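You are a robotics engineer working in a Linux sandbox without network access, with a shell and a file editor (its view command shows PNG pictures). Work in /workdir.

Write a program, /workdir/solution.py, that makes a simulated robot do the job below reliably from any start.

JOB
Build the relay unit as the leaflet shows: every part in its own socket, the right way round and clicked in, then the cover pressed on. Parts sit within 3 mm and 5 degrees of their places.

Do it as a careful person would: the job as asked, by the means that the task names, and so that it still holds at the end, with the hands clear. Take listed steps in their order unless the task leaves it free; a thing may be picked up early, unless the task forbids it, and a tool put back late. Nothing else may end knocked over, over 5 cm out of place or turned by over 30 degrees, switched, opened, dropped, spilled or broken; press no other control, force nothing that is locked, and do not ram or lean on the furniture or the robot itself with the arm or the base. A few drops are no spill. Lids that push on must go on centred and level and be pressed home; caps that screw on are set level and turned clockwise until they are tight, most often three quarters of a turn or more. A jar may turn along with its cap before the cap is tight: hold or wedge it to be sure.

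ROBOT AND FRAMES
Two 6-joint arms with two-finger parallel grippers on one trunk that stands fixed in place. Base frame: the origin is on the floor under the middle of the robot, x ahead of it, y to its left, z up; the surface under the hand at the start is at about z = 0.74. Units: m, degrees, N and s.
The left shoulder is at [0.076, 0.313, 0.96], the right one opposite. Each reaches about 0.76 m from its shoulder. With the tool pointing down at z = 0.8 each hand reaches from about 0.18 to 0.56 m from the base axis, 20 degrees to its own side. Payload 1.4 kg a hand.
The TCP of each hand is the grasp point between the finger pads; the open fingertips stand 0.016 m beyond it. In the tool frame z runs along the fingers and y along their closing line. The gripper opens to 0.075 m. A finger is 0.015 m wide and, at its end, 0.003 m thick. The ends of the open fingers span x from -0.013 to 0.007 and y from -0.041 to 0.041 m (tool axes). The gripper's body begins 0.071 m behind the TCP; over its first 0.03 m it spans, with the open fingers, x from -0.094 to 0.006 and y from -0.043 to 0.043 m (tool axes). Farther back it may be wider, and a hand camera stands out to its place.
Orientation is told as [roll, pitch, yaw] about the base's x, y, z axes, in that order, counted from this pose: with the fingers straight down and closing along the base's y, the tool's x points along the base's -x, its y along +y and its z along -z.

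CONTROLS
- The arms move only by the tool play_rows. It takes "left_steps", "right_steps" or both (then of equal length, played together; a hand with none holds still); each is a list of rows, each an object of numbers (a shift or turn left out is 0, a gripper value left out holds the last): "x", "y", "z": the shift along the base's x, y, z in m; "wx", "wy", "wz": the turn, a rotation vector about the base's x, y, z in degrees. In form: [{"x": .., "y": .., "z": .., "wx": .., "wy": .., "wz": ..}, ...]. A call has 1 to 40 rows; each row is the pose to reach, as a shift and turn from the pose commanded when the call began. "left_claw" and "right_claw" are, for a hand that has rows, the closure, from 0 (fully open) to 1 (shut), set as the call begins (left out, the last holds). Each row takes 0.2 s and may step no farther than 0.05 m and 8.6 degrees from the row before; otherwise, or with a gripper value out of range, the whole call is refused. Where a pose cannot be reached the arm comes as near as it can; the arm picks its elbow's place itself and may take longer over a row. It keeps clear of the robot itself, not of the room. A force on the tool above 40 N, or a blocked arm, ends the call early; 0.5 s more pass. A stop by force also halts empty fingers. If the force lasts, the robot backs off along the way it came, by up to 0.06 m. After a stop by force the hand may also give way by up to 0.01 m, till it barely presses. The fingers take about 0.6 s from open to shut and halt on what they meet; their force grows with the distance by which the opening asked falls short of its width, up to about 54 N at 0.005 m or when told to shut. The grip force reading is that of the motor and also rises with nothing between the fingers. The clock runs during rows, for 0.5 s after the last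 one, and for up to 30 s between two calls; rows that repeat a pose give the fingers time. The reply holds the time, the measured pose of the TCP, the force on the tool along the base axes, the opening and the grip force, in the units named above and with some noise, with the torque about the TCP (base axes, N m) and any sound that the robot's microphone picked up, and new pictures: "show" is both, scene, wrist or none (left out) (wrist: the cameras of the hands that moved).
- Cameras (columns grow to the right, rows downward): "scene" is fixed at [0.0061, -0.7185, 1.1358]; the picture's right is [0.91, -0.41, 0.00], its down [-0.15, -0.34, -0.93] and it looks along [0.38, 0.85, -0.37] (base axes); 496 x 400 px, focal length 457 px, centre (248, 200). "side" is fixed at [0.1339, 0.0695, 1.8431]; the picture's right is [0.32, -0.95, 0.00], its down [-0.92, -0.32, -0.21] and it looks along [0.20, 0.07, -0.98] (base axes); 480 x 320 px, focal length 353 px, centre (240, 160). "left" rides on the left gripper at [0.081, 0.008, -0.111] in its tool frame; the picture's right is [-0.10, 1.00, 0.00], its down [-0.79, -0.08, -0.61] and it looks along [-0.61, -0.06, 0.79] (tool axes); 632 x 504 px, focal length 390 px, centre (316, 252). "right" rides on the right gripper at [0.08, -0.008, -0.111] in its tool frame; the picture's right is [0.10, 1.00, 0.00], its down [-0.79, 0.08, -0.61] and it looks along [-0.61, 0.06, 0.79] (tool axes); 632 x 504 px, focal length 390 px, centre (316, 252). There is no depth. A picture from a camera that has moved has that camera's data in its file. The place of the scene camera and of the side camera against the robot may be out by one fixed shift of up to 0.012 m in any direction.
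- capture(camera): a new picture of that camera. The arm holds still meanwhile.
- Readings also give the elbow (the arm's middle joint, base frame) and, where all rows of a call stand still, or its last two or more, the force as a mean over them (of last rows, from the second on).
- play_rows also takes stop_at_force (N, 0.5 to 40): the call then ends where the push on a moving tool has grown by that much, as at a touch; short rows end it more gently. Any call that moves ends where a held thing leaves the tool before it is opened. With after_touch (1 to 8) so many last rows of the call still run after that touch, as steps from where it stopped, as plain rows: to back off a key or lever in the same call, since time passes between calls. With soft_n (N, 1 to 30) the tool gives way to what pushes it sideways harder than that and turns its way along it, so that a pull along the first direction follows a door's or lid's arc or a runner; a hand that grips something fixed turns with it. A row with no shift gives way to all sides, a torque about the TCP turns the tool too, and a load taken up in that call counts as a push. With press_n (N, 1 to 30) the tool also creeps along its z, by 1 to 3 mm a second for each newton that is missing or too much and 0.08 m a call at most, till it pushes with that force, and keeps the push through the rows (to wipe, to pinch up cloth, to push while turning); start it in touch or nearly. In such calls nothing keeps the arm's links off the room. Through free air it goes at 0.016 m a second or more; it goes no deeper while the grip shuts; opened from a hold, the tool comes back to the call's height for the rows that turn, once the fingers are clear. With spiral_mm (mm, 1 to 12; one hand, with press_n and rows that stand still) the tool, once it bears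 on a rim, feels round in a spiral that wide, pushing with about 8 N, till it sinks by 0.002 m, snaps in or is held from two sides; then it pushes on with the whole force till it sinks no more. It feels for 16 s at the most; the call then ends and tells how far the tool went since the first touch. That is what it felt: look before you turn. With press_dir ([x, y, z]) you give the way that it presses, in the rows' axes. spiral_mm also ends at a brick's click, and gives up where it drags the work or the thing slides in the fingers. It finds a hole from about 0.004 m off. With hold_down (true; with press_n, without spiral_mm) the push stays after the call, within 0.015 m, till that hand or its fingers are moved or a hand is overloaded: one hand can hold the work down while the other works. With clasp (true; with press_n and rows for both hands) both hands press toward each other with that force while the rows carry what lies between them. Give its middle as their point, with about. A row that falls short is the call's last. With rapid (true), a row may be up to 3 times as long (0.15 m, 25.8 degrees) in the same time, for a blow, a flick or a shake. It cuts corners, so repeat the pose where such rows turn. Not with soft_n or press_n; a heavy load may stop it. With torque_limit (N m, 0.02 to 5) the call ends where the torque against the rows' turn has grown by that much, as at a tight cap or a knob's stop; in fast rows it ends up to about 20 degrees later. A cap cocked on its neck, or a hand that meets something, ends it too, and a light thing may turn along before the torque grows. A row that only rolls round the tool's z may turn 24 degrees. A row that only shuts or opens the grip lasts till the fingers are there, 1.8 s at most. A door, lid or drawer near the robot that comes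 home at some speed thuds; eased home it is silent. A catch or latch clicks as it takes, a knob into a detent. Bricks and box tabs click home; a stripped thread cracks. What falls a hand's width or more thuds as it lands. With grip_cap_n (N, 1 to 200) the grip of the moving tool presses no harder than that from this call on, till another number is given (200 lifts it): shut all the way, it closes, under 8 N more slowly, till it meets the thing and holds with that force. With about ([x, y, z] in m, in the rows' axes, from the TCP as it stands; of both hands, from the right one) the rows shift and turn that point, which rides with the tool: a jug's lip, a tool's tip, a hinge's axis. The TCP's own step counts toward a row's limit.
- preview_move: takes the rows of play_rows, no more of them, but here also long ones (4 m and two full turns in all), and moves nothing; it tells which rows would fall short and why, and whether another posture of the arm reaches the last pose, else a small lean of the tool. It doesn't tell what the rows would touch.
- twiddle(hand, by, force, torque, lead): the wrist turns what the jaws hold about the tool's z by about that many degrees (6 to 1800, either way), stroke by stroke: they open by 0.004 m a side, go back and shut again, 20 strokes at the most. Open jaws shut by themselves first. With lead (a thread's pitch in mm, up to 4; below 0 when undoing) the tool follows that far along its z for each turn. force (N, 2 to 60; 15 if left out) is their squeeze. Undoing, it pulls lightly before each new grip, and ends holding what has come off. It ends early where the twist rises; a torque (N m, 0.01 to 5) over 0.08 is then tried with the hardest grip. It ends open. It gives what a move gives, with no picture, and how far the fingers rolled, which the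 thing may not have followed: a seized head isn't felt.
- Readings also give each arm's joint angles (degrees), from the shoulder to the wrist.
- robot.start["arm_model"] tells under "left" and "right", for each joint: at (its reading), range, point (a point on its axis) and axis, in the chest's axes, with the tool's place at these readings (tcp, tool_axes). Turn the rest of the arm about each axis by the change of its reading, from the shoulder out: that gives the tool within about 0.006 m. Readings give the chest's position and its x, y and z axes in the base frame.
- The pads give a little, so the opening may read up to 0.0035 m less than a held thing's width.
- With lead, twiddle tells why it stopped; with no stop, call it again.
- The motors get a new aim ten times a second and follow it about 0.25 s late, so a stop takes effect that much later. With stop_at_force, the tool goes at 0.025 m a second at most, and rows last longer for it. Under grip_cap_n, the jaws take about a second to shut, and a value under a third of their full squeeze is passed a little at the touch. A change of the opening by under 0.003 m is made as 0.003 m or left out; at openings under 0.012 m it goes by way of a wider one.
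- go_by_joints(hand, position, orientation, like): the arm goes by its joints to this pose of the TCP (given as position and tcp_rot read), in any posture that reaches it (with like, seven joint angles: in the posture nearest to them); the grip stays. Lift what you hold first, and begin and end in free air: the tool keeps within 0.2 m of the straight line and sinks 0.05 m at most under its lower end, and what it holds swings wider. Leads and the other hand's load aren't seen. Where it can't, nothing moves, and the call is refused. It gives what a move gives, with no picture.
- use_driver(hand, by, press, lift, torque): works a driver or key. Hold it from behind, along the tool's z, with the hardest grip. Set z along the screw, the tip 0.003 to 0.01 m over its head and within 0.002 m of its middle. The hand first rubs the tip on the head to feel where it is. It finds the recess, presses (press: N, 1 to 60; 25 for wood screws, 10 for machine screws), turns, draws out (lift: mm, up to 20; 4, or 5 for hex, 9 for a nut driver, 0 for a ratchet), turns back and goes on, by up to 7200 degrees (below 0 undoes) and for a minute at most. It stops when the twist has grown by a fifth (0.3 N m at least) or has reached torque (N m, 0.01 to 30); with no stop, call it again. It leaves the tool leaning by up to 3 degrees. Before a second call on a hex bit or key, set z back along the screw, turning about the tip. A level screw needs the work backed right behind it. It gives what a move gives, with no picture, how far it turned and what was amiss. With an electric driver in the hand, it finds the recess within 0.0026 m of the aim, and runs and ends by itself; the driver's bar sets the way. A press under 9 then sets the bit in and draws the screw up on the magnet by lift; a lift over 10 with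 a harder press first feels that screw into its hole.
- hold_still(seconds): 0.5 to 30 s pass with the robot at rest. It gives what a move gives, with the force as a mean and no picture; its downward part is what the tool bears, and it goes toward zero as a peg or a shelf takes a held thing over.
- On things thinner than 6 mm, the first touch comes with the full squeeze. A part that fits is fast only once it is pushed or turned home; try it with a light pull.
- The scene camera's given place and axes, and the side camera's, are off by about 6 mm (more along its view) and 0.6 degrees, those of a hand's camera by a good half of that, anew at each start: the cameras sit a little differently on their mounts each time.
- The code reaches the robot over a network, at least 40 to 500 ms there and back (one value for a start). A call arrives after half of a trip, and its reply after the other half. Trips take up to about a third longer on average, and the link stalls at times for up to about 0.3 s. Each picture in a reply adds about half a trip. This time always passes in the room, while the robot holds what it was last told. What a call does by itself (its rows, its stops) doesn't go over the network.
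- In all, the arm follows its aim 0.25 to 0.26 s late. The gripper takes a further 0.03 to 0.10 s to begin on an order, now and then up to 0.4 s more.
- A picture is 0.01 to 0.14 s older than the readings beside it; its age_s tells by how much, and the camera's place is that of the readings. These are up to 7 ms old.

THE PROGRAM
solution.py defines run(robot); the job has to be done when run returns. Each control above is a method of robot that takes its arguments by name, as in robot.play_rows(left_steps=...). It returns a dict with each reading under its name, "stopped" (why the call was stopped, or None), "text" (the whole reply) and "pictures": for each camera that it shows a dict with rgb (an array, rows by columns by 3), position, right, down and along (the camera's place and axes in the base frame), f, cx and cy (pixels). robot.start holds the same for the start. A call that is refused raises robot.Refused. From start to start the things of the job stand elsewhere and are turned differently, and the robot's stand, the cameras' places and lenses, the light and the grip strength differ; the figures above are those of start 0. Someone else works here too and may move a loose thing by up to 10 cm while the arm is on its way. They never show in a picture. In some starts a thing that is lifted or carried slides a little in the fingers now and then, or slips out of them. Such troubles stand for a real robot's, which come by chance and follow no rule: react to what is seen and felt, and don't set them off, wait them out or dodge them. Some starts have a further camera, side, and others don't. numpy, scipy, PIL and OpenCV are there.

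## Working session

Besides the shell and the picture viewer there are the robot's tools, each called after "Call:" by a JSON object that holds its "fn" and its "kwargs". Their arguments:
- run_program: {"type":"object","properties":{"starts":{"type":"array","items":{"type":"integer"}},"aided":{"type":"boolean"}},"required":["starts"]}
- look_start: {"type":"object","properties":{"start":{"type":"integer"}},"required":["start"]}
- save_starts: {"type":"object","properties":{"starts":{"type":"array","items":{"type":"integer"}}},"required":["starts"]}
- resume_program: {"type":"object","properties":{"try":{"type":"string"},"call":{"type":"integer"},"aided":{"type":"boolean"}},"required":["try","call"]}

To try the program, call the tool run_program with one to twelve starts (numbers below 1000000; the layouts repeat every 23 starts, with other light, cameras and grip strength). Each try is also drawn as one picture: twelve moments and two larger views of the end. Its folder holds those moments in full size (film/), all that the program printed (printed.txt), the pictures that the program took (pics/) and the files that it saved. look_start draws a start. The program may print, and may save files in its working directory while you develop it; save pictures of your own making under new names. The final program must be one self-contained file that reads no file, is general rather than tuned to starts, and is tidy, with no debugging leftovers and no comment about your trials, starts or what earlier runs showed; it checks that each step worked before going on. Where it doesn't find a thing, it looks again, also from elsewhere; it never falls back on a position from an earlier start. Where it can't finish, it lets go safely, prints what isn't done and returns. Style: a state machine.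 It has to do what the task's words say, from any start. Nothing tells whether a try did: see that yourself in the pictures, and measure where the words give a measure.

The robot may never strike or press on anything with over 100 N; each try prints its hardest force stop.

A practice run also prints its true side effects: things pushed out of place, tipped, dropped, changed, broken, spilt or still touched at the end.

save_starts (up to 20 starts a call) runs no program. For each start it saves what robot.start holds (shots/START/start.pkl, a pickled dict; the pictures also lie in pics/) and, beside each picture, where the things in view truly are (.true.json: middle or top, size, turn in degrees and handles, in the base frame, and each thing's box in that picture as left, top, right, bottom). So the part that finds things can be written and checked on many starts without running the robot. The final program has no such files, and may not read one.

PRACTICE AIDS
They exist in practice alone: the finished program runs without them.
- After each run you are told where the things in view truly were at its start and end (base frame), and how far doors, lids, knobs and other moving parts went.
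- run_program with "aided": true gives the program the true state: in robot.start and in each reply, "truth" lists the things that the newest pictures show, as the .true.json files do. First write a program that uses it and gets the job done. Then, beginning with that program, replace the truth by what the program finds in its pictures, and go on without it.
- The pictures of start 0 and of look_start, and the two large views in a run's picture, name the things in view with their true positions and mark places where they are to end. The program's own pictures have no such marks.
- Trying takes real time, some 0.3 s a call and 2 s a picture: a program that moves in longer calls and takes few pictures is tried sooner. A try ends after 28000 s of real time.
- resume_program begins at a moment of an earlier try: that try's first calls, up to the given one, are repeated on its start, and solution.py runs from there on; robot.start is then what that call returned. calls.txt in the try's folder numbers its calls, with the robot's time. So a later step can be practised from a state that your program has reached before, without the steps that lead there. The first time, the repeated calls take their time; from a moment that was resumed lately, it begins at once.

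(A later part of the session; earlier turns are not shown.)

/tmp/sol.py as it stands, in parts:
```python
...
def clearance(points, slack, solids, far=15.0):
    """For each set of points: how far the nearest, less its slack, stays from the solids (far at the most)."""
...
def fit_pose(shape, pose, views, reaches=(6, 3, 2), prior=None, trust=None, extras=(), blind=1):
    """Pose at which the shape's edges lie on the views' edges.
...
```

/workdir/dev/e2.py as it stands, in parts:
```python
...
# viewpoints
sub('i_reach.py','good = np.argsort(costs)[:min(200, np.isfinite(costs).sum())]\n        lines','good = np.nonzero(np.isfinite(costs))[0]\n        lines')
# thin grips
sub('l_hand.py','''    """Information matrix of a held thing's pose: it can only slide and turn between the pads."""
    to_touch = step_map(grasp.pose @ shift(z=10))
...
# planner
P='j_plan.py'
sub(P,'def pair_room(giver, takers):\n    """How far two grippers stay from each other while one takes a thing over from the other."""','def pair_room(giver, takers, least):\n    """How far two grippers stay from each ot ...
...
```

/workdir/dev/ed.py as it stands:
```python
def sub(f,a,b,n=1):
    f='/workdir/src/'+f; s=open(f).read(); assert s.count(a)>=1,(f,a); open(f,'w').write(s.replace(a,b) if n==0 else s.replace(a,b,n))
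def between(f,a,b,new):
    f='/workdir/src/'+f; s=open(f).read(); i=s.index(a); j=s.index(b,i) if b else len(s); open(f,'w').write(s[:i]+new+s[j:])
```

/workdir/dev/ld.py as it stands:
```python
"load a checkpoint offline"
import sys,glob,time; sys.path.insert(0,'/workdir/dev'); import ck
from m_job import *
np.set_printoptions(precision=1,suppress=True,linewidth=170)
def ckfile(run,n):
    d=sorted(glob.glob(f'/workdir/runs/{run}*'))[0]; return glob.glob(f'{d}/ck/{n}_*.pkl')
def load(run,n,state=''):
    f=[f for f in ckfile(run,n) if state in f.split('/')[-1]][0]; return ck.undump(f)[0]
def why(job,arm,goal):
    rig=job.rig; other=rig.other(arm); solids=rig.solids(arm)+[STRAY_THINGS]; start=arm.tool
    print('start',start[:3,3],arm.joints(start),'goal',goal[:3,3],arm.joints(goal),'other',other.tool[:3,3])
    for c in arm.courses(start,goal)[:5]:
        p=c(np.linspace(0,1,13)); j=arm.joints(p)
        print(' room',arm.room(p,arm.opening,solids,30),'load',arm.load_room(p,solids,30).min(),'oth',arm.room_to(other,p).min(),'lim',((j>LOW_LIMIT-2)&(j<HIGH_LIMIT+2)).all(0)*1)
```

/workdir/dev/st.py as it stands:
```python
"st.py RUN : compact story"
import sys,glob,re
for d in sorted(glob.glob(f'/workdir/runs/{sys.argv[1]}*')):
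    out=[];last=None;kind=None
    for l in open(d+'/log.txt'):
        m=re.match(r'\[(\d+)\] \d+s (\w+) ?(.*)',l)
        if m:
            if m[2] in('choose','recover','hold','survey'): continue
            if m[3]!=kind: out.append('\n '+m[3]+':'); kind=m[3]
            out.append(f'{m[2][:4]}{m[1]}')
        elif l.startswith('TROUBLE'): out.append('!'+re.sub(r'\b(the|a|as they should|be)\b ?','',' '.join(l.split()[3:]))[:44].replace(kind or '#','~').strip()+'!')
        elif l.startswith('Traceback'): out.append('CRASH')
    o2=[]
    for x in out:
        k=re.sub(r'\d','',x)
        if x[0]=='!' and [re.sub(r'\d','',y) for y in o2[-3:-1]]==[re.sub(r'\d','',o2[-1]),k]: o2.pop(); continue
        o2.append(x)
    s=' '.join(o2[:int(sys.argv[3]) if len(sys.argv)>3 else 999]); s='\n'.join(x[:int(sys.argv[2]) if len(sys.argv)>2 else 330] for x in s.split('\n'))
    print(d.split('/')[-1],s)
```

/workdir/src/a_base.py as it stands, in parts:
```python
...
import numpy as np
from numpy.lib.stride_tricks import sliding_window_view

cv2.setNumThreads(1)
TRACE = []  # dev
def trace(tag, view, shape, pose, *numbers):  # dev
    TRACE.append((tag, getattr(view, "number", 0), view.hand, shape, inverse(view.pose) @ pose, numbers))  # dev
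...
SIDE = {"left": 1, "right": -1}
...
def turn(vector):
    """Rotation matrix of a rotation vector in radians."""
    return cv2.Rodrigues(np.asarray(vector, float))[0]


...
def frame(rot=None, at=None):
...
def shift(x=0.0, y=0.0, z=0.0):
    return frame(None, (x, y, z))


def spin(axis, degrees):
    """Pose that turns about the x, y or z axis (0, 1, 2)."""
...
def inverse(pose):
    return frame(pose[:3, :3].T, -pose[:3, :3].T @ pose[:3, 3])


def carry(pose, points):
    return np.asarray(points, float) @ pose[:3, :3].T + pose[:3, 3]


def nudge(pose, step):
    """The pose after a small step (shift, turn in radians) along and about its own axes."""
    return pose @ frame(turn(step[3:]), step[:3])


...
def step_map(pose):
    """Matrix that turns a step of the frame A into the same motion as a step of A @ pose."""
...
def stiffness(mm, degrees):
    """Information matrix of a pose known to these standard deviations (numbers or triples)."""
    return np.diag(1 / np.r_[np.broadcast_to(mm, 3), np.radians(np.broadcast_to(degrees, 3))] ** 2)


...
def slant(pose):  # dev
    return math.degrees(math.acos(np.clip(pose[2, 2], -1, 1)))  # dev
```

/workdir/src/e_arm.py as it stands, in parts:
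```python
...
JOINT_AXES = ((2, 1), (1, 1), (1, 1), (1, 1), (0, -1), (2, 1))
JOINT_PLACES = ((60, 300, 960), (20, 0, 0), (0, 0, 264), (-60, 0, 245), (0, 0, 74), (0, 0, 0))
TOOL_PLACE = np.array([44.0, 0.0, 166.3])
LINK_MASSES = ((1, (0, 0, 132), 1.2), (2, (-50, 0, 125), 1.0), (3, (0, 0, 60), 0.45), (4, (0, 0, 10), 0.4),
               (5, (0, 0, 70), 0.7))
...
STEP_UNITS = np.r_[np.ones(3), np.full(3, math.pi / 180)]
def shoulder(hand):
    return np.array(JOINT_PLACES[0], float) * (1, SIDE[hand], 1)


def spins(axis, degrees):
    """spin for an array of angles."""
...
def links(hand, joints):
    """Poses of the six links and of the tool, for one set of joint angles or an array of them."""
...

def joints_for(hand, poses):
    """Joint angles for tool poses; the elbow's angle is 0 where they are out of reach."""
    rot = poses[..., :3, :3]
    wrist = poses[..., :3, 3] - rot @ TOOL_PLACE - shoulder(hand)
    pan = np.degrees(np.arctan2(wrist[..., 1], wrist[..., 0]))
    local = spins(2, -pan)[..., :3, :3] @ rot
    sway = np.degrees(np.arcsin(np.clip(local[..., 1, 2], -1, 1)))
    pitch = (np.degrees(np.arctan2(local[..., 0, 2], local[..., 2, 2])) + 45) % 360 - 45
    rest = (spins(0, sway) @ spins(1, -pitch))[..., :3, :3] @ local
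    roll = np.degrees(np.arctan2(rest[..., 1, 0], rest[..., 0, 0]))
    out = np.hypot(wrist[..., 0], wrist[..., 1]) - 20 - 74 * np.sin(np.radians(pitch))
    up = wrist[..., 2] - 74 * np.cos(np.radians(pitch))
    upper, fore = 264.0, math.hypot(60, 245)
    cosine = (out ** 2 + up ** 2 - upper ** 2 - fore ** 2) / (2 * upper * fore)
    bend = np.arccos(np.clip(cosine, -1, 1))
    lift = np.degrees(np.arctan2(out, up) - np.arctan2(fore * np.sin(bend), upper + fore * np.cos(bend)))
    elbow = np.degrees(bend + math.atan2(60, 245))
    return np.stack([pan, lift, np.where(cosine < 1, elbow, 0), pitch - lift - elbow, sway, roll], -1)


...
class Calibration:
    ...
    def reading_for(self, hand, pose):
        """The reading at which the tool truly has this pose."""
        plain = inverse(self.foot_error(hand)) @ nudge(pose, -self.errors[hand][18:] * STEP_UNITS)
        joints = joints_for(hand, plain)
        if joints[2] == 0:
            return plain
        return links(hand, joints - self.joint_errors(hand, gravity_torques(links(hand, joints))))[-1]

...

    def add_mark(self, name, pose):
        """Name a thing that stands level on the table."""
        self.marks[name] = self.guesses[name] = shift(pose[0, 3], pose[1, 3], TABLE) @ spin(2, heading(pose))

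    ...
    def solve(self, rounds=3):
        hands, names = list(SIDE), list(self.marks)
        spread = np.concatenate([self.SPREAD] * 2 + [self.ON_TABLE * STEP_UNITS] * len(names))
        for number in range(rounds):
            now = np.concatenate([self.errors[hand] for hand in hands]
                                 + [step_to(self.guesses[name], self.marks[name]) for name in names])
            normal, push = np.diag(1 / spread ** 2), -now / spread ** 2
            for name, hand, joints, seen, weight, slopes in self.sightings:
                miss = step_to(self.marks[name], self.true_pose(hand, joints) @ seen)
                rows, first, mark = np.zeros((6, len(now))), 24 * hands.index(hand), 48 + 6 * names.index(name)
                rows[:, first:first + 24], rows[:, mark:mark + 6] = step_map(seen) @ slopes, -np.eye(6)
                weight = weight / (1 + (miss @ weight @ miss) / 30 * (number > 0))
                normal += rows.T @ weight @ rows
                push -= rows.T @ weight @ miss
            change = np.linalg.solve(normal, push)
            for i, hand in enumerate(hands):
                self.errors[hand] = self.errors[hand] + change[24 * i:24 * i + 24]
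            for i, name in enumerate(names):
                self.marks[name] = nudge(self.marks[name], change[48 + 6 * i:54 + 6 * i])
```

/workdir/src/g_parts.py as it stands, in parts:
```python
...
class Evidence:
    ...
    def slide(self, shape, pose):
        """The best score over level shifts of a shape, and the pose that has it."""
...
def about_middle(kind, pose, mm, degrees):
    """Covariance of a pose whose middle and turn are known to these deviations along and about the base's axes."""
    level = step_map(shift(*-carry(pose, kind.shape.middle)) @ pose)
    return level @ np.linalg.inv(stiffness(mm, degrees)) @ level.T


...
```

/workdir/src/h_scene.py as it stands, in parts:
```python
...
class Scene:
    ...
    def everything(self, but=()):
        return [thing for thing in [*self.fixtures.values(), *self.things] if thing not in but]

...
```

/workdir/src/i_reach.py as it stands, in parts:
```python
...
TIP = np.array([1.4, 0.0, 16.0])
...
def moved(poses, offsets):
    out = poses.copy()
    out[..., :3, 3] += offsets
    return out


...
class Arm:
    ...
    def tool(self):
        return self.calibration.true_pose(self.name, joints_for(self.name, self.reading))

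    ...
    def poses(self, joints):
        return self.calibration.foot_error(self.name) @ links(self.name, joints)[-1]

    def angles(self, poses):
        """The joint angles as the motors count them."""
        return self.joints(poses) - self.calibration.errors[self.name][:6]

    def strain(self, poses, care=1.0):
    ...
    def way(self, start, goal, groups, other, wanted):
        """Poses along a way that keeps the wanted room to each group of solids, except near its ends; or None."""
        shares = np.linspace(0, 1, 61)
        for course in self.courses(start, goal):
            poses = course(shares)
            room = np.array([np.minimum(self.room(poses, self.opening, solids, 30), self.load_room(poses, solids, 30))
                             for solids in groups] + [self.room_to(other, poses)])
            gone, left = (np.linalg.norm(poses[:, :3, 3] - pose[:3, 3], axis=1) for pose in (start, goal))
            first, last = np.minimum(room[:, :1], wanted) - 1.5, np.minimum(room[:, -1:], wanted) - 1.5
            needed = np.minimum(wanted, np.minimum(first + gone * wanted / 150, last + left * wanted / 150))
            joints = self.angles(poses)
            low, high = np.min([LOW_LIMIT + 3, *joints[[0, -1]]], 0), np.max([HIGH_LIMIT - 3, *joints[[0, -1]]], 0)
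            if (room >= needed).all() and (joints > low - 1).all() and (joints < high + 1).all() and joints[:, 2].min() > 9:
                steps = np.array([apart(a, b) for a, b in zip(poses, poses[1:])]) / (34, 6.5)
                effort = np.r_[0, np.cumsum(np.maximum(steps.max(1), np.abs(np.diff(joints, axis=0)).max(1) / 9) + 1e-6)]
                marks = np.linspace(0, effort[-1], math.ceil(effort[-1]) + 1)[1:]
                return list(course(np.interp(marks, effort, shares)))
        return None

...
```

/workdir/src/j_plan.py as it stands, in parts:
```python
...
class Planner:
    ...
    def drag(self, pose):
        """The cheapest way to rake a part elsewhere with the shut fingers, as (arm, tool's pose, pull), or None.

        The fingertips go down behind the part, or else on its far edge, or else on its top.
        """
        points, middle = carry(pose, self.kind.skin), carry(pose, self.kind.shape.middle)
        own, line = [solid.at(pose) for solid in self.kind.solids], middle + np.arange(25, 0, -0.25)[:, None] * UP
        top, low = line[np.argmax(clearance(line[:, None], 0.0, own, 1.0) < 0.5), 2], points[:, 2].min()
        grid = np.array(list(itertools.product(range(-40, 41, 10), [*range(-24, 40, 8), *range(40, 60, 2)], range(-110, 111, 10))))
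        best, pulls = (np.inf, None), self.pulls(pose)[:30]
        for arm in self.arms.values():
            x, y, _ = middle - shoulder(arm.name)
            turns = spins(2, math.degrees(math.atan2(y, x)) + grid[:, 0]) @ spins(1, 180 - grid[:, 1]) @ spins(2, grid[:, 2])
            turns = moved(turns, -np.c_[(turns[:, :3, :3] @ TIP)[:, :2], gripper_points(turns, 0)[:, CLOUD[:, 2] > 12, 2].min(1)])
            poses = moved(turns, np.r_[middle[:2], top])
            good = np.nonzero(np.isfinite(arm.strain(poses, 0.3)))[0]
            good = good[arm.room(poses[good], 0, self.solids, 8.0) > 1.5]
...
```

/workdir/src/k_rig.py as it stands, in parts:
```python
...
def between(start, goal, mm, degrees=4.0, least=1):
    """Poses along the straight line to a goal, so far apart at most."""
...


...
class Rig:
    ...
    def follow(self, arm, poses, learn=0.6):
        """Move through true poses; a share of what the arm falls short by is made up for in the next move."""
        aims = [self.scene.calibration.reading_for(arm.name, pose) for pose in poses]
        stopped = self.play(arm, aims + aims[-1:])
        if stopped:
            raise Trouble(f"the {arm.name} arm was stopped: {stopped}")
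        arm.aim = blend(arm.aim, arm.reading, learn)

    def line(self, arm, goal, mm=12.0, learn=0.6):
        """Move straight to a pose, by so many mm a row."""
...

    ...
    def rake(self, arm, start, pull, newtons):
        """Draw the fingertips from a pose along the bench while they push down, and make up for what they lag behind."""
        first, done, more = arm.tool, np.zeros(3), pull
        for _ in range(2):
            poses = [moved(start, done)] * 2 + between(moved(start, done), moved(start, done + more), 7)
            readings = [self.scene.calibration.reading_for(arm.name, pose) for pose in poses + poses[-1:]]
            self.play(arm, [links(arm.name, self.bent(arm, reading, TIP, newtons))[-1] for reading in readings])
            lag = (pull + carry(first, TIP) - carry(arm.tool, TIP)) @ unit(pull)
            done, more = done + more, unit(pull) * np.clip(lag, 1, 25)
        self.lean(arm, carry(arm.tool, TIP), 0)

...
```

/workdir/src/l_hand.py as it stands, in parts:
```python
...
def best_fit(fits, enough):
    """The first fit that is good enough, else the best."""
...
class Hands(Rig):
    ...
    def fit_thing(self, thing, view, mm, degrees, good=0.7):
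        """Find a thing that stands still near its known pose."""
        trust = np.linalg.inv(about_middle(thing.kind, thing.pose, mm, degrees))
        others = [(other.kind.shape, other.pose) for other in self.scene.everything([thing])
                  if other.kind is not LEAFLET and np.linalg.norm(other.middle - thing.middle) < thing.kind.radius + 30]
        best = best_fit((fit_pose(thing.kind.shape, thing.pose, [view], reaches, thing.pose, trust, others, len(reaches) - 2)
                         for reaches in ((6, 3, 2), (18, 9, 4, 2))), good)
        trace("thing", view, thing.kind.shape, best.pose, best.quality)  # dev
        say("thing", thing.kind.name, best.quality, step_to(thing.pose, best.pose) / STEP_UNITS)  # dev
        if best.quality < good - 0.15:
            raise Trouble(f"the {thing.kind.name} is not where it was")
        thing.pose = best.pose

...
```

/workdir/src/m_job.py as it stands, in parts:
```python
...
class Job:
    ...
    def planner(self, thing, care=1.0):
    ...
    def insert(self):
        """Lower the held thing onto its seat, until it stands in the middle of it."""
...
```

```bash
cd /workdir/dev; cat > /tmp/e.py <<'EOF'
from ed import *
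sub('e_arm.py','''TOOL_PLACE = ''','''UPPER_ARM, FOREARM_LENGTH, STRAIGHT = 264.0, math.hypot(60, 245), math.degrees(math.atan2(60, 245))
TOOL_PLACE = ''')
between('e_arm.py','def joints_for','    def add_mark','''def joints_for(hand, poses, loss=None):
    """Joint angles for tool poses, or for the nearest ones in reach.

    loss is a function of the shoulder's direction: by how many mm the reach falls short of the straight arm's.
    """
    rot = poses[..., :3, :3]
    wrist = poses[..., :3, 3] - rot @ TOOL_PLACE - shoulder(hand)
    pan = np.degrees(np.arctan2(wrist[..., 1], wrist[..., 0]))
    local = spins(2, -pan)[..., :3, :3] @ rot
    sway = np.degrees(np.arcsin(np.clip(local[..., 1, 2], -1, 1)))
    pitch = (np.degrees(np.arctan2(local[..., 0, 2], local[..., 2, 2])) + 45) % 360 - 45
    rest = (spins(0, sway) @ spins(1, -pitch))[..., :3, :3] @ local
    roll = np.degrees(np.arctan2(rest[..., 1, 0], rest[..., 0, 0]))
    out = np.hypot(wrist[..., 0], wrist[..., 1]) - 20 - 74 * np.sin(np.radians(pitch))
    up = wrist[..., 2] - 74 * np.cos(np.radians(pitch))
    upper, fore = UPPER_ARM, FOREARM_LENGTH
    span = np.minimum(np.hypot(out, up), upper + fore - (loss(pan) if loss else 0))
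    bend = np.arccos(np.clip((span ** 2 - upper ** 2 - fore ** 2) / (2 * upper * fore), -1, 1))
    lift = np.degrees(np.arctan2(out, up) - np.arctan2(fore * np.sin(bend), upper + fore * np.cos(bend)))
    elbow = np.degrees(bend) + STRAIGHT
    return np.stack([pan, lift, elbow, pitch - lift - elbow, sway, roll], -1)


def joint_lines(chain):
    """Direction of each joint's axis and a point on it."""
    axes = np.stack([sign * link[..., :3, axis] for link, (axis, sign) in zip(chain, JOINT_AXES)], -2)
    return axes, np.stack([link[..., :3, 3] for link in chain[:6]], -2)


def jacobian(chain):
    """Step of the tool for one degree of each joint."""
    (axes, points), rot = joint_lines(chain), chain[-1][..., :3, :3]
    moves = np.cross(axes, chain[-1][..., None, :3, 3] - points)
    return np.concatenate([moves @ rot, axes @ rot], -1).swapaxes(-1, -2) * (math.pi / 180)


def gravity_torques(chain):
    """Torque of the links' weight about each joint, in N m."""
    (axes, points), torques = joint_lines(chain), 0
    for number, place, mass in LINK_MASSES:
        levers = chain[number][..., None, :3, :] @ (*place, 1) - points
        torques += (levers[..., 0] * axes[..., 1] - levers[..., 1] * axes[..., 0]) * (np.arange(6) <= number) * mass * 0.00981
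    return torques


class Calibration:
    """How the tools' true poses differ from their readings, learnt from sightings of things that stand still.

    Each arm has 24 errors: an offset and a give under gravity in every joint, a level drift that its joints make
    together, a lean of its foot, and a step at its tool.
    """

    USUAL = np.r_[0, 0.8, 0, 0, 0, 0, 0, 0.03, 0, 0.45, 0.8, 0, 1, 0, 0, 0, -1.1, 0, -1.3, 0, 0, 0, 0, 0]
    SPREAD = np.diag([0.3, 0.9, 0.8, 2.7, 1.6, 2.7, 0.01, 0.1, 0.25, 0.4, 0.5, 0.1,
                      2.5, 1.5, 1.8, 0.3, 0.5, 0.1, 0.7, 0.4, 1.2, 0.3, 0.3, 0.3])
    # The drift and the shoulder make up for most of what the wrist's offsets shift the fingertips by.
    SPREAD[[12, 0, 13, 13], [3, 4, 4, 5]] = 11.3, -0.42, -1.7, -1.27
    ON_TABLE = np.diag([30.0, 30.0, 1.0, 0.1, 0.1, 10.0] * STEP_UNITS)
    NOISE = np.linalg.inv(stiffness(0.5, 0.12))

    def __init__(self):
        self.errors = {hand: self.USUAL for hand in SIDE}
        self.marks, self.guesses, self.sightings = {}, {}, []

    def drift(self, hand):
        return self.errors[hand][12:15]

    def outward_drift(self, hand, pan):
        return self.drift(hand)[0] * np.cos(np.radians(pan)) + self.drift(hand)[1] * np.sin(np.radians(pan))

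    def foot_error(self, hand):
        foot = shift(*shoulder(hand))
        return foot @ frame(turn(np.radians(self.errors[hand][15:18]))) @ inverse(foot)

    def tool_error(self, hand):
        return nudge(np.eye(4), self.errors[hand][18:] * STEP_UNITS)

    def true_joints(self, hand, joints):
        chain, errors = links(hand, joints), self.errors[hand]
        moves = jacobian(chain) * np.repeat((1, 300), 3)[:, None]
        push = np.einsum("...ij,...i->...j", moves[..., :3, :], self.drift(hand) @ chain[-1][..., :3, :3])
        drift = np.linalg.solve(moves.swapaxes(-1, -2) @ moves + 0.03 * np.eye(6), push[..., None])[..., 0]
        return joints + errors[:6] + errors[6:12] * gravity_torques(chain) + drift

    def true_pose(self, hand, joints):
        return self.foot_error(hand) @ links(hand, self.true_joints(hand, joints))[-1] @ self.tool_error(hand)

    def readings_for(self, hand, poses):
        """The readings at which the tool truly has these poses; an inward drift costs twice its length in reach."""
        plain = inverse(self.foot_error(hand)) @ np.array(poses) @ inverse(self.tool_error(hand))
        joints = goal = joints_for(hand, plain, lambda pan: 1 + 2 * np.maximum(-self.outward_drift(hand, pan), 0))
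        joints = joints_for(hand, plain, lambda pan: 12 + 2 * np.maximum(-self.outward_drift(hand, pan), 0))
        for _ in range(24):
            joints = joints + 0.6 * (goal - self.true_joints(hand, joints))
        return list(links(hand, joints)[-1])

    def slopes(self, hand, joints):
        """Step of the true tool by each of the arm's errors."""
        chain = links(hand, joints)
        moves = jacobian(chain)
        foot = step_map(shift(*-shoulder(hand)) @ chain[-1]) * STEP_UNITS
        return np.c_[moves, moves * gravity_torques(chain), foot, np.diag(STEP_UNITS)]

''')
sub('e_arm.py','''        joints = goal = joints_for(hand, plain, lambda pan: 1 + 2 * np.maximum(-self.outward_drift(hand, pan), 0))
        joints = joints_for(hand, plain, lambda pan: 12 + 2 * np.maximum(-self.outward_drift(hand, pan), 0))
''','''        goal, joints = (joints_for(hand, plain, lambda pan: spare + 2 * np.maximum(-self.outward_drift(hand, pan), 0))
                        for spare in (1, 12))
''')
sub('e_arm.py','''        spread = np.concatenate([self.SPREAD] * 2 + [self.ON_TABLE * STEP_UNITS] * len(names))
''','''        spread = block_diag(self.SPREAD, self.SPREAD, *[self.ON_TABLE] * len(names))
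        prior = np.linalg.inv(spread @ spread.T)
''')
sub('e_arm.py','''[self.errors[hand] for hand in hands]''','''[self.errors[hand] - self.USUAL for hand in hands]''')
sub('e_arm.py','''normal, push = np.diag(1 / spread ** 2), -now / spread ** 2''','''normal, push = prior.copy(), -prior @ now''')
sub('a_base.py','''from numpy.lib.stride_tricks import sliding_window_view
''','''from numpy.lib.stride_tricks import sliding_window_view
from scipy.linalg import block_diag
''')
sub('i_reach.py','''        """The joint angles as the motors count them."""
        return self.joints(poses) - self.calibration.errors[self.name][:6]
''','''        """The joint angles as the motors count them; the elbow's is straighter by the reach that the drift costs."""
        joints = self.joints(moved(poses, -self.calibration.drift(self.name))) - self.calibration.errors[self.name][:6]
        loss = np.abs(self.calibration.outward_drift(self.name, joints[..., 0])) / (UPPER_ARM + FOREARM_LENGTH)
        span = np.minimum(np.cos(np.radians(joints[..., 2] - STRAIGHT) / 2) + loss, 1)
        joints[..., 2] = STRAIGHT + 2 * np.degrees(np.arccos(span))
        return joints
''')
sub('i_reach.py','joints[:, 2].min() > 9:','''joints[:, 2].min() > straightest:''')
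sub('i_reach.py','''            if (room >= needed).all()''','''            straightest = min(STRAIGHT + 1, *joints[[0, -1], 2] - 1)
            if (room >= needed).all()''')
sub('k_rig.py','''aims = [self.scene.calibration.reading_for(arm.name, pose) for pose in poses]''','''aims = self.scene.calibration.readings_for(arm.name, poses)''')
sub('k_rig.py','''readings = [self.scene.calibration.reading_for(arm.name, pose) for pose in poses + poses[-1:]]''','''readings = self.scene.calibration.readings_for(arm.name, poses + poses[-1:])''')
EOF
PYTHONPATH=. python /tmp/e.py; cat > /tmp/f.py <<'EOF'
import sys,pickle,time; sys.path.insert(0,sys.argv[1])
from e_arm import *
np.set_printoptions(precision=1,suppress=True,linewidth=170)
D=pickle.load(open('/workdir/dev/truthset.pkl','rb')); A=[]
for run,d in D.items():
    c=Calibration()
    for k,m in d['marks'].items(): c.add_mark(k,m)
    c.sightings=[(*s,c.slopes(s[1],s[2])) for s in d['sightings']]; c.solve(6)
    rows=[r for r in d['rows'] if r['state'] not in('push','release') and np.linalg.norm(r['force'])<14]
    keep=[]
    for r in rows:
        if all(r['hand']!=k['hand'] or np.abs(r['joints']-k['joints']).max()>3 for k in keep): keep.append(r)
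    est=np.array([carry(c.true_pose(r['hand'],r['joints'])@r['seen'],r['mid']) for r in keep]); tr=np.array([r['true'] for r in keep]); e=est-tr
    M=np.zeros((len(tr),2,3)); M[:,0,0]=M[:,1,1]=1; M[:,0,2]=-tr[:,1]; M[:,1,2]=tr[:,0]-450
    g=np.linalg.lstsq(M.reshape(-1,3),e[:,:2].ravel(),rcond=None)[0]; e[:,:2]-=M@g; n=np.linalg.norm(e,axis=1); A+=list(n)
    print(run,'gauge',g[:2],'%.1f'%np.degrees(g[2]),'rms',np.sqrt((e**2).mean(0)),'max %.1f'%n.max(),c.errors['right'][[0,1,2,3,12,13,14]])
print(np.mean(A),np.percentile(A,[50,90,99]))
if hasattr(c,'readings_for'):
  for tx in(-22,-10,0,14):
    c.errors['right']=c.USUAL.copy(); c.errors['right'][12]=tx
    P=[shift(x,-300,780)@spin(1,130)@spin(2,90) for x in range(660,790,10)]; t=time.time(); R=c.readings_for('right',P); t=time.time()-t
    J=joints_for('right',np.array(R)); print(tx,'%.3f'%t,J[:,2],'\n   ',np.array([(c.true_pose('right',j)-p)[0,3] for j,p in zip(J,P)]),'\n   ',np.array([(c.true_pose('right',j)-p)[2,3] for j,p in zip(J,P)]))
EOF
python /tmp/f.py /workdir/old/src_039; python /tmp/f.py /workdir/src
```

```text
035_start10 gauge [-2.7  4.1] 0.5 rms [1.5 1.5 1. ] max 5.2 [ 0.2  0.9 -0.  -0.5 -0.  -1.4  0. ]
035_start11 gauge [-0.4  6.3] 1.1 rms [1.1 1.4 1.5] max 6.4 [ 1.4 -0.1  0.1 -1.7 -0.3  1.3  0.1]
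035_start4 gauge [  2.9 -10.8] -1.6 rms [1.4 1.6 1. ] max 4.6 [-1.8  0.1  0.   0.6  0.4  0.4  0.1]
035_start5 gauge [-4.9 -1.2] -0.1 rms [1.3 1.3 1. ] max 4.1 [-0.3  0.3  0.2  0.3  0.2 -1.4  0.2]
035_start6 gauge [-6.5 -9.9] -1.6 rms [1.7 1.6 0.8] max 5.4 [-2.4  0.2 -0.4  3.   0.8 -0.5 -0.2]
035_start7 gauge [ 1.5 -7.4] -0.9 rms [1.3 1.7 0.9] max 7.2 [-0.7  0.6  0.   0.3  0.3  0.7  0. ]
035_start8 gauge [-10.3  -2.1] -0.1 rms [1.5 1.8 1.9] max 8.6 [ 0.2 -0.8  0.3  1.1 -0.7 -0.8  0.5]
035_start9 gauge [11.2 19.1] 2.9 rms [1.9 1.7 0.8] max 8.6 [ 2.3  0.  -0.5 -5.2 -0.6  1.6 -0.3]
039_start5 gauge [-4.6 -2.5] -0.2 rms [1.3 1.7 1.3] max 7.2 [-0.4  0.2  0.2  0.4  0.1 -0.6  0.2]
039_start6 gauge [ -6.6 -10.2] -1.8 rms [1.7 1.7 1.4] max 5.9 [-2.3  0.2 -0.3  3.   0.6 -0.5 -0.2]
039_start9 gauge [12.4 16.2] 3.1 rms [3.8 2.2 0.8] max 10.7 [ 2.4 -0.2 -0.3 -5.1 -0.5  0.8 -0.3]
2.254176625384389 [2.  3.9 7.4]
035_start10 gauge [-1.8  0.7] 0.1 rms [1.2 1.1 0.9] max 4.7 [-0.3  1.   0.1 -0.5 -1.4 -2.1  0. ]
035_start11 gauge [-1.6 -0.1] 0.1 rms [0.8 1.1 1.4] max 5.7 [ 0.4  0.1  0.2 -1.7 -6.6  1.7  0.3]
035_start4 gauge [-0.4 -0.9] -0.2 rms [1.1 1.3 0.9] max 4.2 [-0.4  0.4  0.1  0.7  4.2  0.5 -0. ]
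035_start5 gauge [-1.  -0.7] -0.0 rms [1.2 1.  0.9] max 3.8 [-0.1  0.6  0.2  0.6  4.7 -2.1 -0.3]
035_start6 gauge [-0.7 -0.7] 0.1 rms [0.8 1.3 0.8] max 2.9 [-0.6  0.4 -0.2  3.4 15.8 -2.8 -0.4]
035_start7 gauge [-1.  -0.7] -0.0 rms [1.  1.4 0.9] max 6.3 [ 0.2  0.7  0.1  0.4  2.8  1.2 -0.1]
035_start8 gauge [-5.  -0.5] -0.2 rms [1.3 1.5 1.8] max 8.9 [ 0.1 -0.4  0.3  1.   4.   1.1  1. ]
035_start9 gauge [2.  1.7] 0.4 rms [1.2 1.6 0.9] max 9.4 [ -0.    0.2  -0.1  -5.2 -21.9   1.1   0.3]
039_start5 gauge [-0.5 -1.5] -0.0 rms [1.2 1.4 1.2] max 6.2 [-0.2  0.5  0.2  0.7  5.3 -1.5 -0.2]
039_start6 gauge [-1.  -1.1] -0.1 rms [1.  1.2 1.2] max 5.0 [-0.6  0.4 -0.2  3.4 15.4 -2.7 -0.4]
039_start9 gauge [1.6 0.8] 0.5 rms [1.2 1.5 1.2] max 5.2 [  0.2  -0.   -0.   -5.1 -21.    0.4   0.3]
1.7805885224860272 [1.6 3.1 4.9]
-22 0.008 [84.3 80.3 76.1 71.6 66.7 61.3 55.  47.1 44.  44.  44.  44.  44. ] 
    [ -0.   -0.   -0.   -0.   -0.   -0.   -0.   -0.   -6.9 -16.9 -26.8 -36.7 -46.6] 
    [0.  0.  0.  0.  0.  0.  0.  0.  0.4 0.9 1.4 1.9 2.3]
-10 0.007 [89.  85.3 81.5 77.4 73.1 68.4 63.3 57.7 51.3 43.4 35.8 35.8 35.8] 
    [ -0.   -0.   -0.   -0.   -0.   -0.   -0.   -0.   -0.   -0.   -2.9 -12.9 -22.8] 
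    [-0.  -0.  -0.  -0.  -0.  -0.  -0.  -0.   0.   0.   0.2  0.7  1.1]
0 0.007 [92.6 89.1 85.4 81.5 77.5 73.1 68.5 63.5 58.  51.6 44.1 34.  20.9] 
    [-0.  -0.  -0.  -0.  -0.  -0.  -0.  -0.  -0.  -0.  -0.  -0.  -2.9] 
    [-0.  -0.  -0.  -0.  -0.  -0.  -0.  -0.  -0.  -0.  -0.  -0.   0.1]
14 0.007 [97.2 93.9 90.3 86.7 82.9 78.8 74.6 70.  65.  59.5 53.1 45.  35.9] 
    [-0.  -0.  -0.  -0.  -0.  -0.  -0.  -0.  -0.  -0.  -0.  -0.  -2.9] 
    [-0.  -0.  -0.  -0.  -0.  -0.  -0.  -0.  -0.  -0.  -0.  -0.   0.1]
```

```bash
cd /workdir/dev; cat > /tmp/e.py <<'EOF'
from ed import *
between('l_hand.py','''        best = best_fit((fit_pose(thing.kind.shape, thing.pose, [view], reaches''','''        trace("thing"''','''
        def fits():
            for reaches in ((6, 3, 2), (18, 9, 4, 2)):
                yield fit_pose(shape, thing.pose, [view], reaches, thing.pose, trust, others, len(reaches) - 2)
            evidence = thing.kind.small and self.scene.evidence(view, thing.middle, thing.kind.radius, [thing])
            if evidence and evidence.valid:
                start = evidence.slide(shape, thing.pose)[1]
                yield fit_pose(shape, start, [view], (6, 3, 2), start, trust, others, 1)

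        best = best_fit(fits(), good)
''')
sub('l_hand.py','''        trust = np.linalg.inv(about_middle(thing.kind, thing.pose, mm, degrees))
''','''        shape, trust = thing.kind.shape, np.linalg.inv(about_middle(thing.kind, thing.pose, mm, degrees))
''')
sub('j_plan.py','''        own, line = [solid.at(pose) for solid in self.kind.solids], middle + np.arange(25, 0, -0.25)[:, None] * UP
        top, low = line[np.argmax(clearance(line[:, None], 0.0, own, 1.0) < 0.5), 2], points[:, 2].min()
''','''        own, line = [solid.at(pose) for solid in self.kind.solids], middle + np.arange(25, 0, -0.25)[:, None] * UP
        top, low = line[np.argmax(clearance(line[:, None], 0.0, own, 1.0) < 0.5), 2], points[:, 2].min()
''')
EOF
PYTHONPATH=. python /tmp/e.py; cat > /tmp/f.py <<'EOF'
import sys; sys.path.insert(0,'/workdir/dev')
from ld import *
job=load('039_start9',373,'drag'); c=job.scene.calibration
g=shift(1.6,-15.4-0)@spin(2,0)
old={k:v.copy() for k,v in c.marks.items()}
c.errors={h:c.USUAL for h in SIDE}
for k,m in old.items(): c.add_mark(k,m)
c.sightings=[(*s[:5],c.slopes(s[1],s[2])) for s in c.sightings]; c.solve(6); print(c.errors)
G=c.marks['right tray']@inverse(old['right tray'])
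for t in job.scene.everything(): t.pose=G@t.pose
print(job.thing.middle)
t=time.time(); p=job.planner(job.thing).drag(job.thing.pose); print(time.time()-t)
if p: arm,goal,pull=p; print(180-slant(goal),pull,carry(goal,TIP)-job.thing.middle,arm.angles(goal),arm.joints(goal),joints_for(arm.name,c.readings_for(arm.name,[goal])[0]))
EOF
python /tmp/f.py
```

```text
{'left': array([-0.2,  0.2,  0.1,  0.3,  1.3, -0.6,  0. ,  0. ,  0.1,  0.5,  0.8,  0. ,  3.1, -1.4, -0.4,  0.1, -0.9,  0. , -1.1,  0.1,  0.1,  0.1, -0.2, -0.1]), 'right': array([  0.2,  -0. ,  -0. ,  -5.1,  -0.5,   1.3,   0. ,   0. ,  -0.1,   0.3,   0.8,   0. , -21. ,   0.4,   0.3,   0.3,  -0.8,   0. ,  -1.2,  -0.1,   0.1,  -0.2,  -0.1,
         0.1])}
[ 753.9 -306.5  742.3]
0.8304064273834229
52.0 [-55.  -95.3   0. ] [0.  0.  3.8] [-2.8 79.9 28.3  4.6 -5.9 93.3] [-2.7 73.9 62.6 -7.4 -6.4 94.6] [-2.8 80.8 46.7  6.2 -5.9 93.3]
```

Call:
{"fn": "run_program", "kwargs": {"starts": [9,12,13,14], "aided": true}}

```text
start 9: the program ran to its end; ended at 2400 s after 1174 calls; force stops 1, the hardest at 40 N; side effects: none; picture: runs/040_start9/film.png
truly, at the start (base frame, m): relay board middle [0.36, 0.32, 0.766], turned 175.0 degrees; orange relay middle [0.756, 0.422, 0.746], turned 103.0 degrees; red fuse middle [0.747, -0.31, 0.742], turned 60.0 degrees; terminal block middle [0.357, -0.067, 0.747], turned 33.0 degrees; blue relay middle [0.612, 0.296, 0.754], turned 166.0 degrees; yellow fuse middle [0.396, -0.13, 0.742], turned 127.0 degrees; terminal block middle [0.545, -0.253, 0.755], turned 90.0 degrees; blue relay middle [0.639, 0.219, 0.754], turned -158.0 degrees; blue fuse middle [0.702, -0.244, 0.742], turned 72.0 degrees; terminal block middle [0.673, -0.348, 0.747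], turned 169.0 degrees; orange relay middle [0.516, 0.323, 0.751], turned 161.0 degrees; green fuse middle [0.534, -0.173, 0.75], turned -134.0 degrees; terminal block middle [0.521, -0.095, 0.748], turned 170.0 degrees; radio module middle [0.687, 0.337, 0.748], turned -170.0 degrees; heat sink middle [0.362, 0.15, 0.75], turned 163.0 degrees; clear cover middle [0.383, -0.301, 0.763], turned -79.0 degrees
truly, at the end (base frame, m): relay board middle [0.534, 0.049, 0.775], turned -90.0 degrees; orange relay middle [0.534, -0.023, 0.78], turned -89.0 degrees; red fuse middle [0.573, 0.121, 0.775], turned -90.0 degrees; terminal block middle [0.357, -0.067, 0.747], turned 33.0 degrees; blue relay middle [0.534, 0.09, 0.78], turned -90.0 degrees; yellow fuse middle [0.573, 0.09, 0.775], turned -90.0 degrees; terminal block middle [0.545, -0.253, 0.755], turned 90.0 degrees; blue relay middle [0.534, 0.008, 0.78], turned -91.0 degrees; blue fuse middle [0.65, -0.285, 0.742], turned 85.0 degrees; terminal block middle [0.672, -0.348, 0.747], turned 169.0 degrees; orange relay middle [0.533, 0.121, 0.78], turned -90.0 degrees; green fuse middle [0.534, -0.173, 0.75], turned -134.0 degrees; terminal block middle [0.521, -0.095, 0.748], turned 170.0 degrees; radio module middle [0.687, 0.337, 0.748], turned -170.0 degrees; heat sink middle [0.362, 0.15, 0.75], turned 163.0 degrees; clear cover middle [0.383, -0.301, 0.763], turned -79.0 degrees
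calls 1174 troubles 0 left 9 1044s

start 12: the program ran to its end; ended at 2166 s after 1012 calls; force stops 1, the hardest at 40 N; side effects: none; picture: runs/040_start12/film.png
truly, at the start (base frame, m): relay board middle [0.247, 0.501, 0.768], turned 117.0 degrees; orange relay middle [0.518, 0.605, 0.746], turned 86.0 degrees; red fuse middle [0.545, -0.283, 0.742], turned -104.0 degrees; terminal block middle [0.411, -0.287, 0.747], turned -76.0 degrees; blue relay middle [0.557, 0.413, 0.754], turned -34.0 degrees; yellow fuse middle [0.325, -0.264, 0.742], turned -80.0 degrees; terminal block middle [0.616, -0.145, 0.747], turned 139.0 degrees; blue relay middle [0.317, 0.255, 0.746], turned 168.0 degrees; blue fuse middle [0.508, -0.034, 0.75], turned -106.0 degrees; terminal block middle [0.232, -0.153, 0.747], turned -6.0 degrees; orange relay middle [0.465, 0.556, 0.746], turned 42.0 degrees; green fuse middle [0.303, 0.124, 0.742], turned 65.0 degrees; terminal block middle [0.456, 0.018, 0.747], turned 168.0 degrees; radio module middle [0.433, 0.47, 0.756], turned 157.0 degrees; heat sink middle [0.619, 0.459, 0.75], turned 49.0 degrees; clear cover middle [0.325, -0.126, 0.763], turned -87.0 degrees
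truly, at the end (base frame, m): relay board middle [0.433, 0.15, 0.775], turned -90.0 degrees; orange relay middle [0.433, 0.078, 0.78], turned -90.0 degrees; blue relay middle [0.433, 0.109, 0.78], turned -90.0 degrees; yellow fuse middle [0.472, 0.191, 0.775], turned 89.0 degrees; terminal block middle [0.391, 0.192, 0.775], turned -91.0 degrees; blue relay middle [0.433, 0.191, 0.78], turned -90.0 degrees; blue fuse middle [0.472, 0.109, 0.775], turned 90.0 degrees; terminal block middle [0.391, 0.11, 0.775], turned -89.0 degrees; orange relay middle [0.433, 0.222, 0.78], turned -90.0 degrees; terminal block middle [0.391, 0.079, 0.775], turned -90.0 degrees; radio module middle [0.472, 0.15, 0.773], turned -91.0 degrees; heat sink middle [0.392, 0.151, 0.775], turned 90.0 degrees; clear cover middle [0.433, 0.15, 0.787], turned -90.0 degrees; board rest middle [0.303, 0.465, 0.748], turned -78.0 degrees; relay holder middle [0.498, 0.415, 0.746], turned -90.0 degrees; relay unit housing middle [0.433, 0.15, 0.76], turned -90.0 degrees
calls 1012 troubles 0 left 0 1035s

start 13: the program ran to its end; ended at 1455 s after 626 calls; force stops 0; side effects: none; picture: runs/040_start13/film.png
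truly, at the start (base frame, m): relay board middle [0.341, 0.226, 0.769], turned 171.0 degrees; orange relay middle [0.483, 0.417, 0.746], turned 148.0 degrees; red fuse middle [0.326, 0.009, 0.742], turned -116.0 degrees; terminal block middle [0.315, 0.063, 0.747], turned -114.0 degrees; blue relay middle [0.645, 0.264, 0.746], turned -96.0 degrees; yellow fuse middle [0.647, 0.017, 0.742], turned -96.0 degrees; terminal block middle [0.644, -0.21, 0.747], turned -39.0 degrees; blue relay middle [0.548, 0.223, 0.754], turned -46.0 degrees; blue fuse middle [0.537, -0.153, 0.742], turned 18.0 degrees; terminal block middle [0.628, -0.412, 0.747], turned 63.0 degrees; orange relay middle [0.551, 0.305, 0.754], turned -78.0 degrees; green fuse middle [0.314, -0.092, 0.742], turned -7.0 degrees; terminal block middle [0.546, -0.234, 0.756], turned -79.0 degrees; radio module middle [0.619, 0.364, 0.754], turned 37.0 degrees; heat sink middle [0.522, 0.153, 0.754], turned 122.0 degrees; clear cover middle [0.331, -0.263, 0.763], turned -92.0 degrees
truly, at the end (base frame, m): relay board middle [0.483, 0.0, 0.775], turned -90.0 degrees; orange relay middle [0.483, -0.072, 0.78], turned -90.0 degrees; red fuse middle [0.326, 0.009, 0.742], turned -116.0 degrees; terminal block middle [0.315, 0.063, 0.747], turned -114.0 degrees; blue relay middle [0.483, -0.041, 0.78], turned -90.0 degrees; yellow fuse middle [0.647, 0.017, 0.742], turned -96.0 degrees; terminal block middle [0.644, -0.21, 0.747], turned -39.0 degrees; blue relay middle [0.483, 0.041, 0.78], turned -89.0 degrees; blue fuse middle [0.537, -0.153, 0.742], turned 18.0 degrees; terminal block middle [0.628, -0.412, 0.747], turned 63.0 degrees; orange relay middle [0.483, 0.072, 0.78], turned -89.0 degrees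; green fuse middle [0.314, -0.092, 0.742], turned -7.0 degrees; terminal block middle [0.546, -0.234, 0.756], turned -79.0 degrees; radio module middle [0.618, 0.364, 0.754], turned 38.0 degrees; heat sink middle [0.521, 0.153, 0.754], turned 122.0 degrees; clear cover middle [0.331, -0.263, 0.763], turned -92.0 degrees
calls 626 troubles 4 left 11 798s

start 14: the program ran to its end; ended at 2189 s after 1118 calls; force stops 0; side effects: none; picture: runs/040_start14/film.png
truly, at the start (base frame, m): relay board middle [0.31, 0.359, 0.769], turned -98.0 degrees; orange relay middle [0.563, 0.464, 0.754], turned 89.0 degrees; red fuse middle [0.466, -0.263, 0.742], turned -158.0 degrees; terminal block middle [0.71, -0.225, 0.747], turned 45.0 degrees; blue relay middle [0.468, 0.333, 0.753], turned 179.0 degrees; yellow fuse middle [0.301, 0.077, 0.742], turned 109.0 degrees; terminal block middle [0.359, -0.032, 0.747], turned -127.0 degrees; blue relay middle [0.462, 0.29, 0.752], turned 179.0 degrees; blue fuse middle [0.676, -0.331, 0.742], turned -16.0 degrees; terminal block middle [0.642, -0.06, 0.747], turned -36.0 degrees; orange relay middle [0.478, 0.409, 0.754], turned -171.0 degrees; green fuse middle [0.377, 0.09, 0.742], turned -130.0 degrees; terminal block middle [0.636, -0.02, 0.747], turned 159.0 degrees; radio module middle [0.608, 0.213, 0.748], turned -65.0 degrees; heat sink middle [0.32, 0.144, 0.75], turned -96.0 degrees; clear cover middle [0.367, -0.142, 0.763], turned -178.0 degrees
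truly, at the end (base frame, m): relay board middle [0.482, 0.05, 0.775], turned -90.0 degrees; orange relay middle [0.483, -0.022, 0.78], turned -91.0 degrees; red fuse middle [0.521, 0.122, 0.775], turned -90.0 degrees; terminal block middle [0.441, 0.008, 0.775], turned -91.0 degrees; blue relay middle [0.482, 0.091, 0.78], turned -89.0 degrees; yellow fuse middle [0.521, 0.091, 0.775], turned 90.0 degrees; terminal block middle [0.44, 0.121, 0.775], turned -90.0 degrees; blue relay middle [0.483, 0.009, 0.78], turned -90.0 degrees; blue fuse middle [0.522, 0.009, 0.775], turned 90.0 degrees; terminal block middle [0.441, -0.023, 0.775], turned -90.0 degrees; orange relay middle [0.482, 0.122, 0.78], turned -90.0 degrees; terminal block middle [0.44, 0.09, 0.775], turned -90.0 degrees; radio module middle [0.521, 0.05, 0.773], turned -91.0 degrees; heat sink middle [0.441, 0.049, 0.775], turned -90.0 degrees; clear cover middle [0.483, 0.05, 0.787], turned 90.0 degrees; board rest middle [0.347, 0.327, 0.748], turned -87.0 degrees
hand_over: the hands did not meet
calls 1118 troubles 3 left 0 1104s
```

```bash
cd /workdir; for s in 9 12 13 14; do python dev/st.py 040_start$s 700; done
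```

```text
040_start9 
 board: insp31 pick33 inse44 push58 rele61 
 orange relay: insp65 pick68 set_80 insp86 pick91 hand100 inse119 push129 rele132 
 blue relay: insp135 pick139 set_151 insp157 pick162 hand171 inse193 push201 rele204 insp207 pick211 set_220 insp226 pick229 hand238 inse257 push263 rele266 
 orange relay: insp269 pick273 drag273 insp283 pick285 hand294 inse313 push321 rele324 
 red fuse: insp327 pick333 drag333 insp343 insp345 sear348 insp399 pick405 drag405 insp415 pick419 drag419 insp429 pick433 put_444 sear448 insp451 pick456 hand469 inse488 push505 rele508 
 yellow fuse: insp511 pick517 set_529 insp535 pick540 hand552 inse574 push583 rele586 
 blue fuse: insp589 pick598 drag598 insp608 pick614 drag614 insp624 pick628 drag628 insp638 pick642 drag642 insp652 pick656 drag656 insp666 pick670 drag670 insp680 pick684 drag684 insp694 pick698 drag698 insp708 pick712 drag712 insp722 pick726 drag726 insp736 pick740 drag740 insp750 pick754 drag754 insp764 pick768 drag768 insp778 pick782 drag782 insp792 pick798 drag798 insp808 pick816 drag816 insp826 pick832 drag832 insp842 pick846 drag846 insp856 pick860 drag860 insp870 pick874 drag874 insp884 pick888 drag888 insp898 pick906 drag906 insp916 pick920 drag920 insp930 pick938 drag938 insp948 pick956 drag956 insp966 pick972 drag972 insp982 pick988 drag988 insp998 pick1006 drag1006 insp1016 pick1
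040_start12 
 board: insp32 pick34 inse43 push57 rele60 
 orange relay: insp64 pick67 set_78 insp84 pick87 hand96 inse118 push124 rele127 
 blue relay: insp130 pick132 set_143 insp149 pick152 hand161 inse180 push190 rele193 insp196 pick200 set_210 insp216 pick219 hand228 inse247 push257 rele260 
 orange relay: insp263 pick267 set_280 insp286 pick289 hand298 inse320 push328 rele331 
 red fuse: insp334 pick337 hand350 inse378 push388 rele391 
 yellow fuse: insp394 pick399 hand410 inse429 push439 rele442 
 blue fuse: insp445 pick451 hand463 inse485 push499 rele502 
 green fuse: insp505 pick507 hand519 inse541 push549 rele552 
 terminal block: insp555 pick558 hand569 inse591 push601 rele604 insp607 pick612 put_624 insp628 pick632 hand643 inse668 push686 rele689 insp692 pick698 drag698 insp709 insp711 insp713 pick715 drag715 insp725 pick730 drag730 insp741 insp743 pick747 drag747 insp757 insp759 pick763 drag763 insp773 insp775 pick779 drag779 insp789 pick793 hand804 inse829 push837 rele840 sear843 insp858 pick863 hand874 inse893 push905 rele908 
 heat sink: insp911 insp913 pick916 inse931 push943 rele946 
 radio module: insp949 pick951 inse961 push973 rele976 
 cover: insp979 pick982 inse994 push1002 rele1007 
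 : fini1010
040_start13 
 board: insp32 pick34 inse45 push59 rele62 
 orange relay: insp66 pick69 hand80 inse99 push115 rele118 
 blue relay: insp121 pick124 hand135 inse157 push173 rele176 insp179 pick182 hand191 inse210 push220 rele223 
 orange relay: insp226 pick231 hand246 inse265 push273 rele277 
 red fuse: sear280 !no ~ is in sight! fini624
040_start14 
 board: insp32 pick34 inse43 push57 rele60 
 orange relay: insp64 pick67 set_79 insp86 pick89 hand98 inse114 push122 rele125 
 blue relay: insp128 pick130 set_143 insp149 pick152 hand162 inse184 push192 rele195 insp198 pick200 hand211 inse233 push245 rele248 
 orange relay: insp251 pick254 hand263 inse282 push294 rele297 
 red fuse: insp300 pick304 !fingers did not close on ~! insp316 pick320 set_331 insp337 pick339 hand350 inse369 push377 rele380 
 yellow fuse: insp383 pick389 set_402 insp408 pick416 hand428 inse450 push468 rele471 
 blue fuse: insp474 pick477 drag477 insp487 insp489 pick495 hand508 inse542 push554 rele557 
 green fuse: insp560 pick566 hand577 put_611 sear616 insp618 pick621 hand631 inse650 push666 rele669 
 terminal block: insp672 pick677 hand687 inse709 push717 rele720 insp723 pick726 drag726 insp736 pick740 drag740 insp750 pick752 hand765 set_784 insp790 pick793 inse807 push815 rele818 insp821 pick824 drag824 insp834 pick838 hand853 inse872 push882 rele885 sear888 insp899 pick901 set_914 insp920 pick922 hand934 inse956 push966 rele969 
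 heat sink: insp972 pick974 inse990 push1004 rele1007 
 radio module: insp1010 pick1012 inse1025 push1037 inse1045 push1053 !~ did not go in! inse1060 !left arm was stopped: out of reach! inse1062 push1073 rele1076 
 cover: insp1079 pick1082 inse1100 push1108 rele1113 
 : fini1116
```

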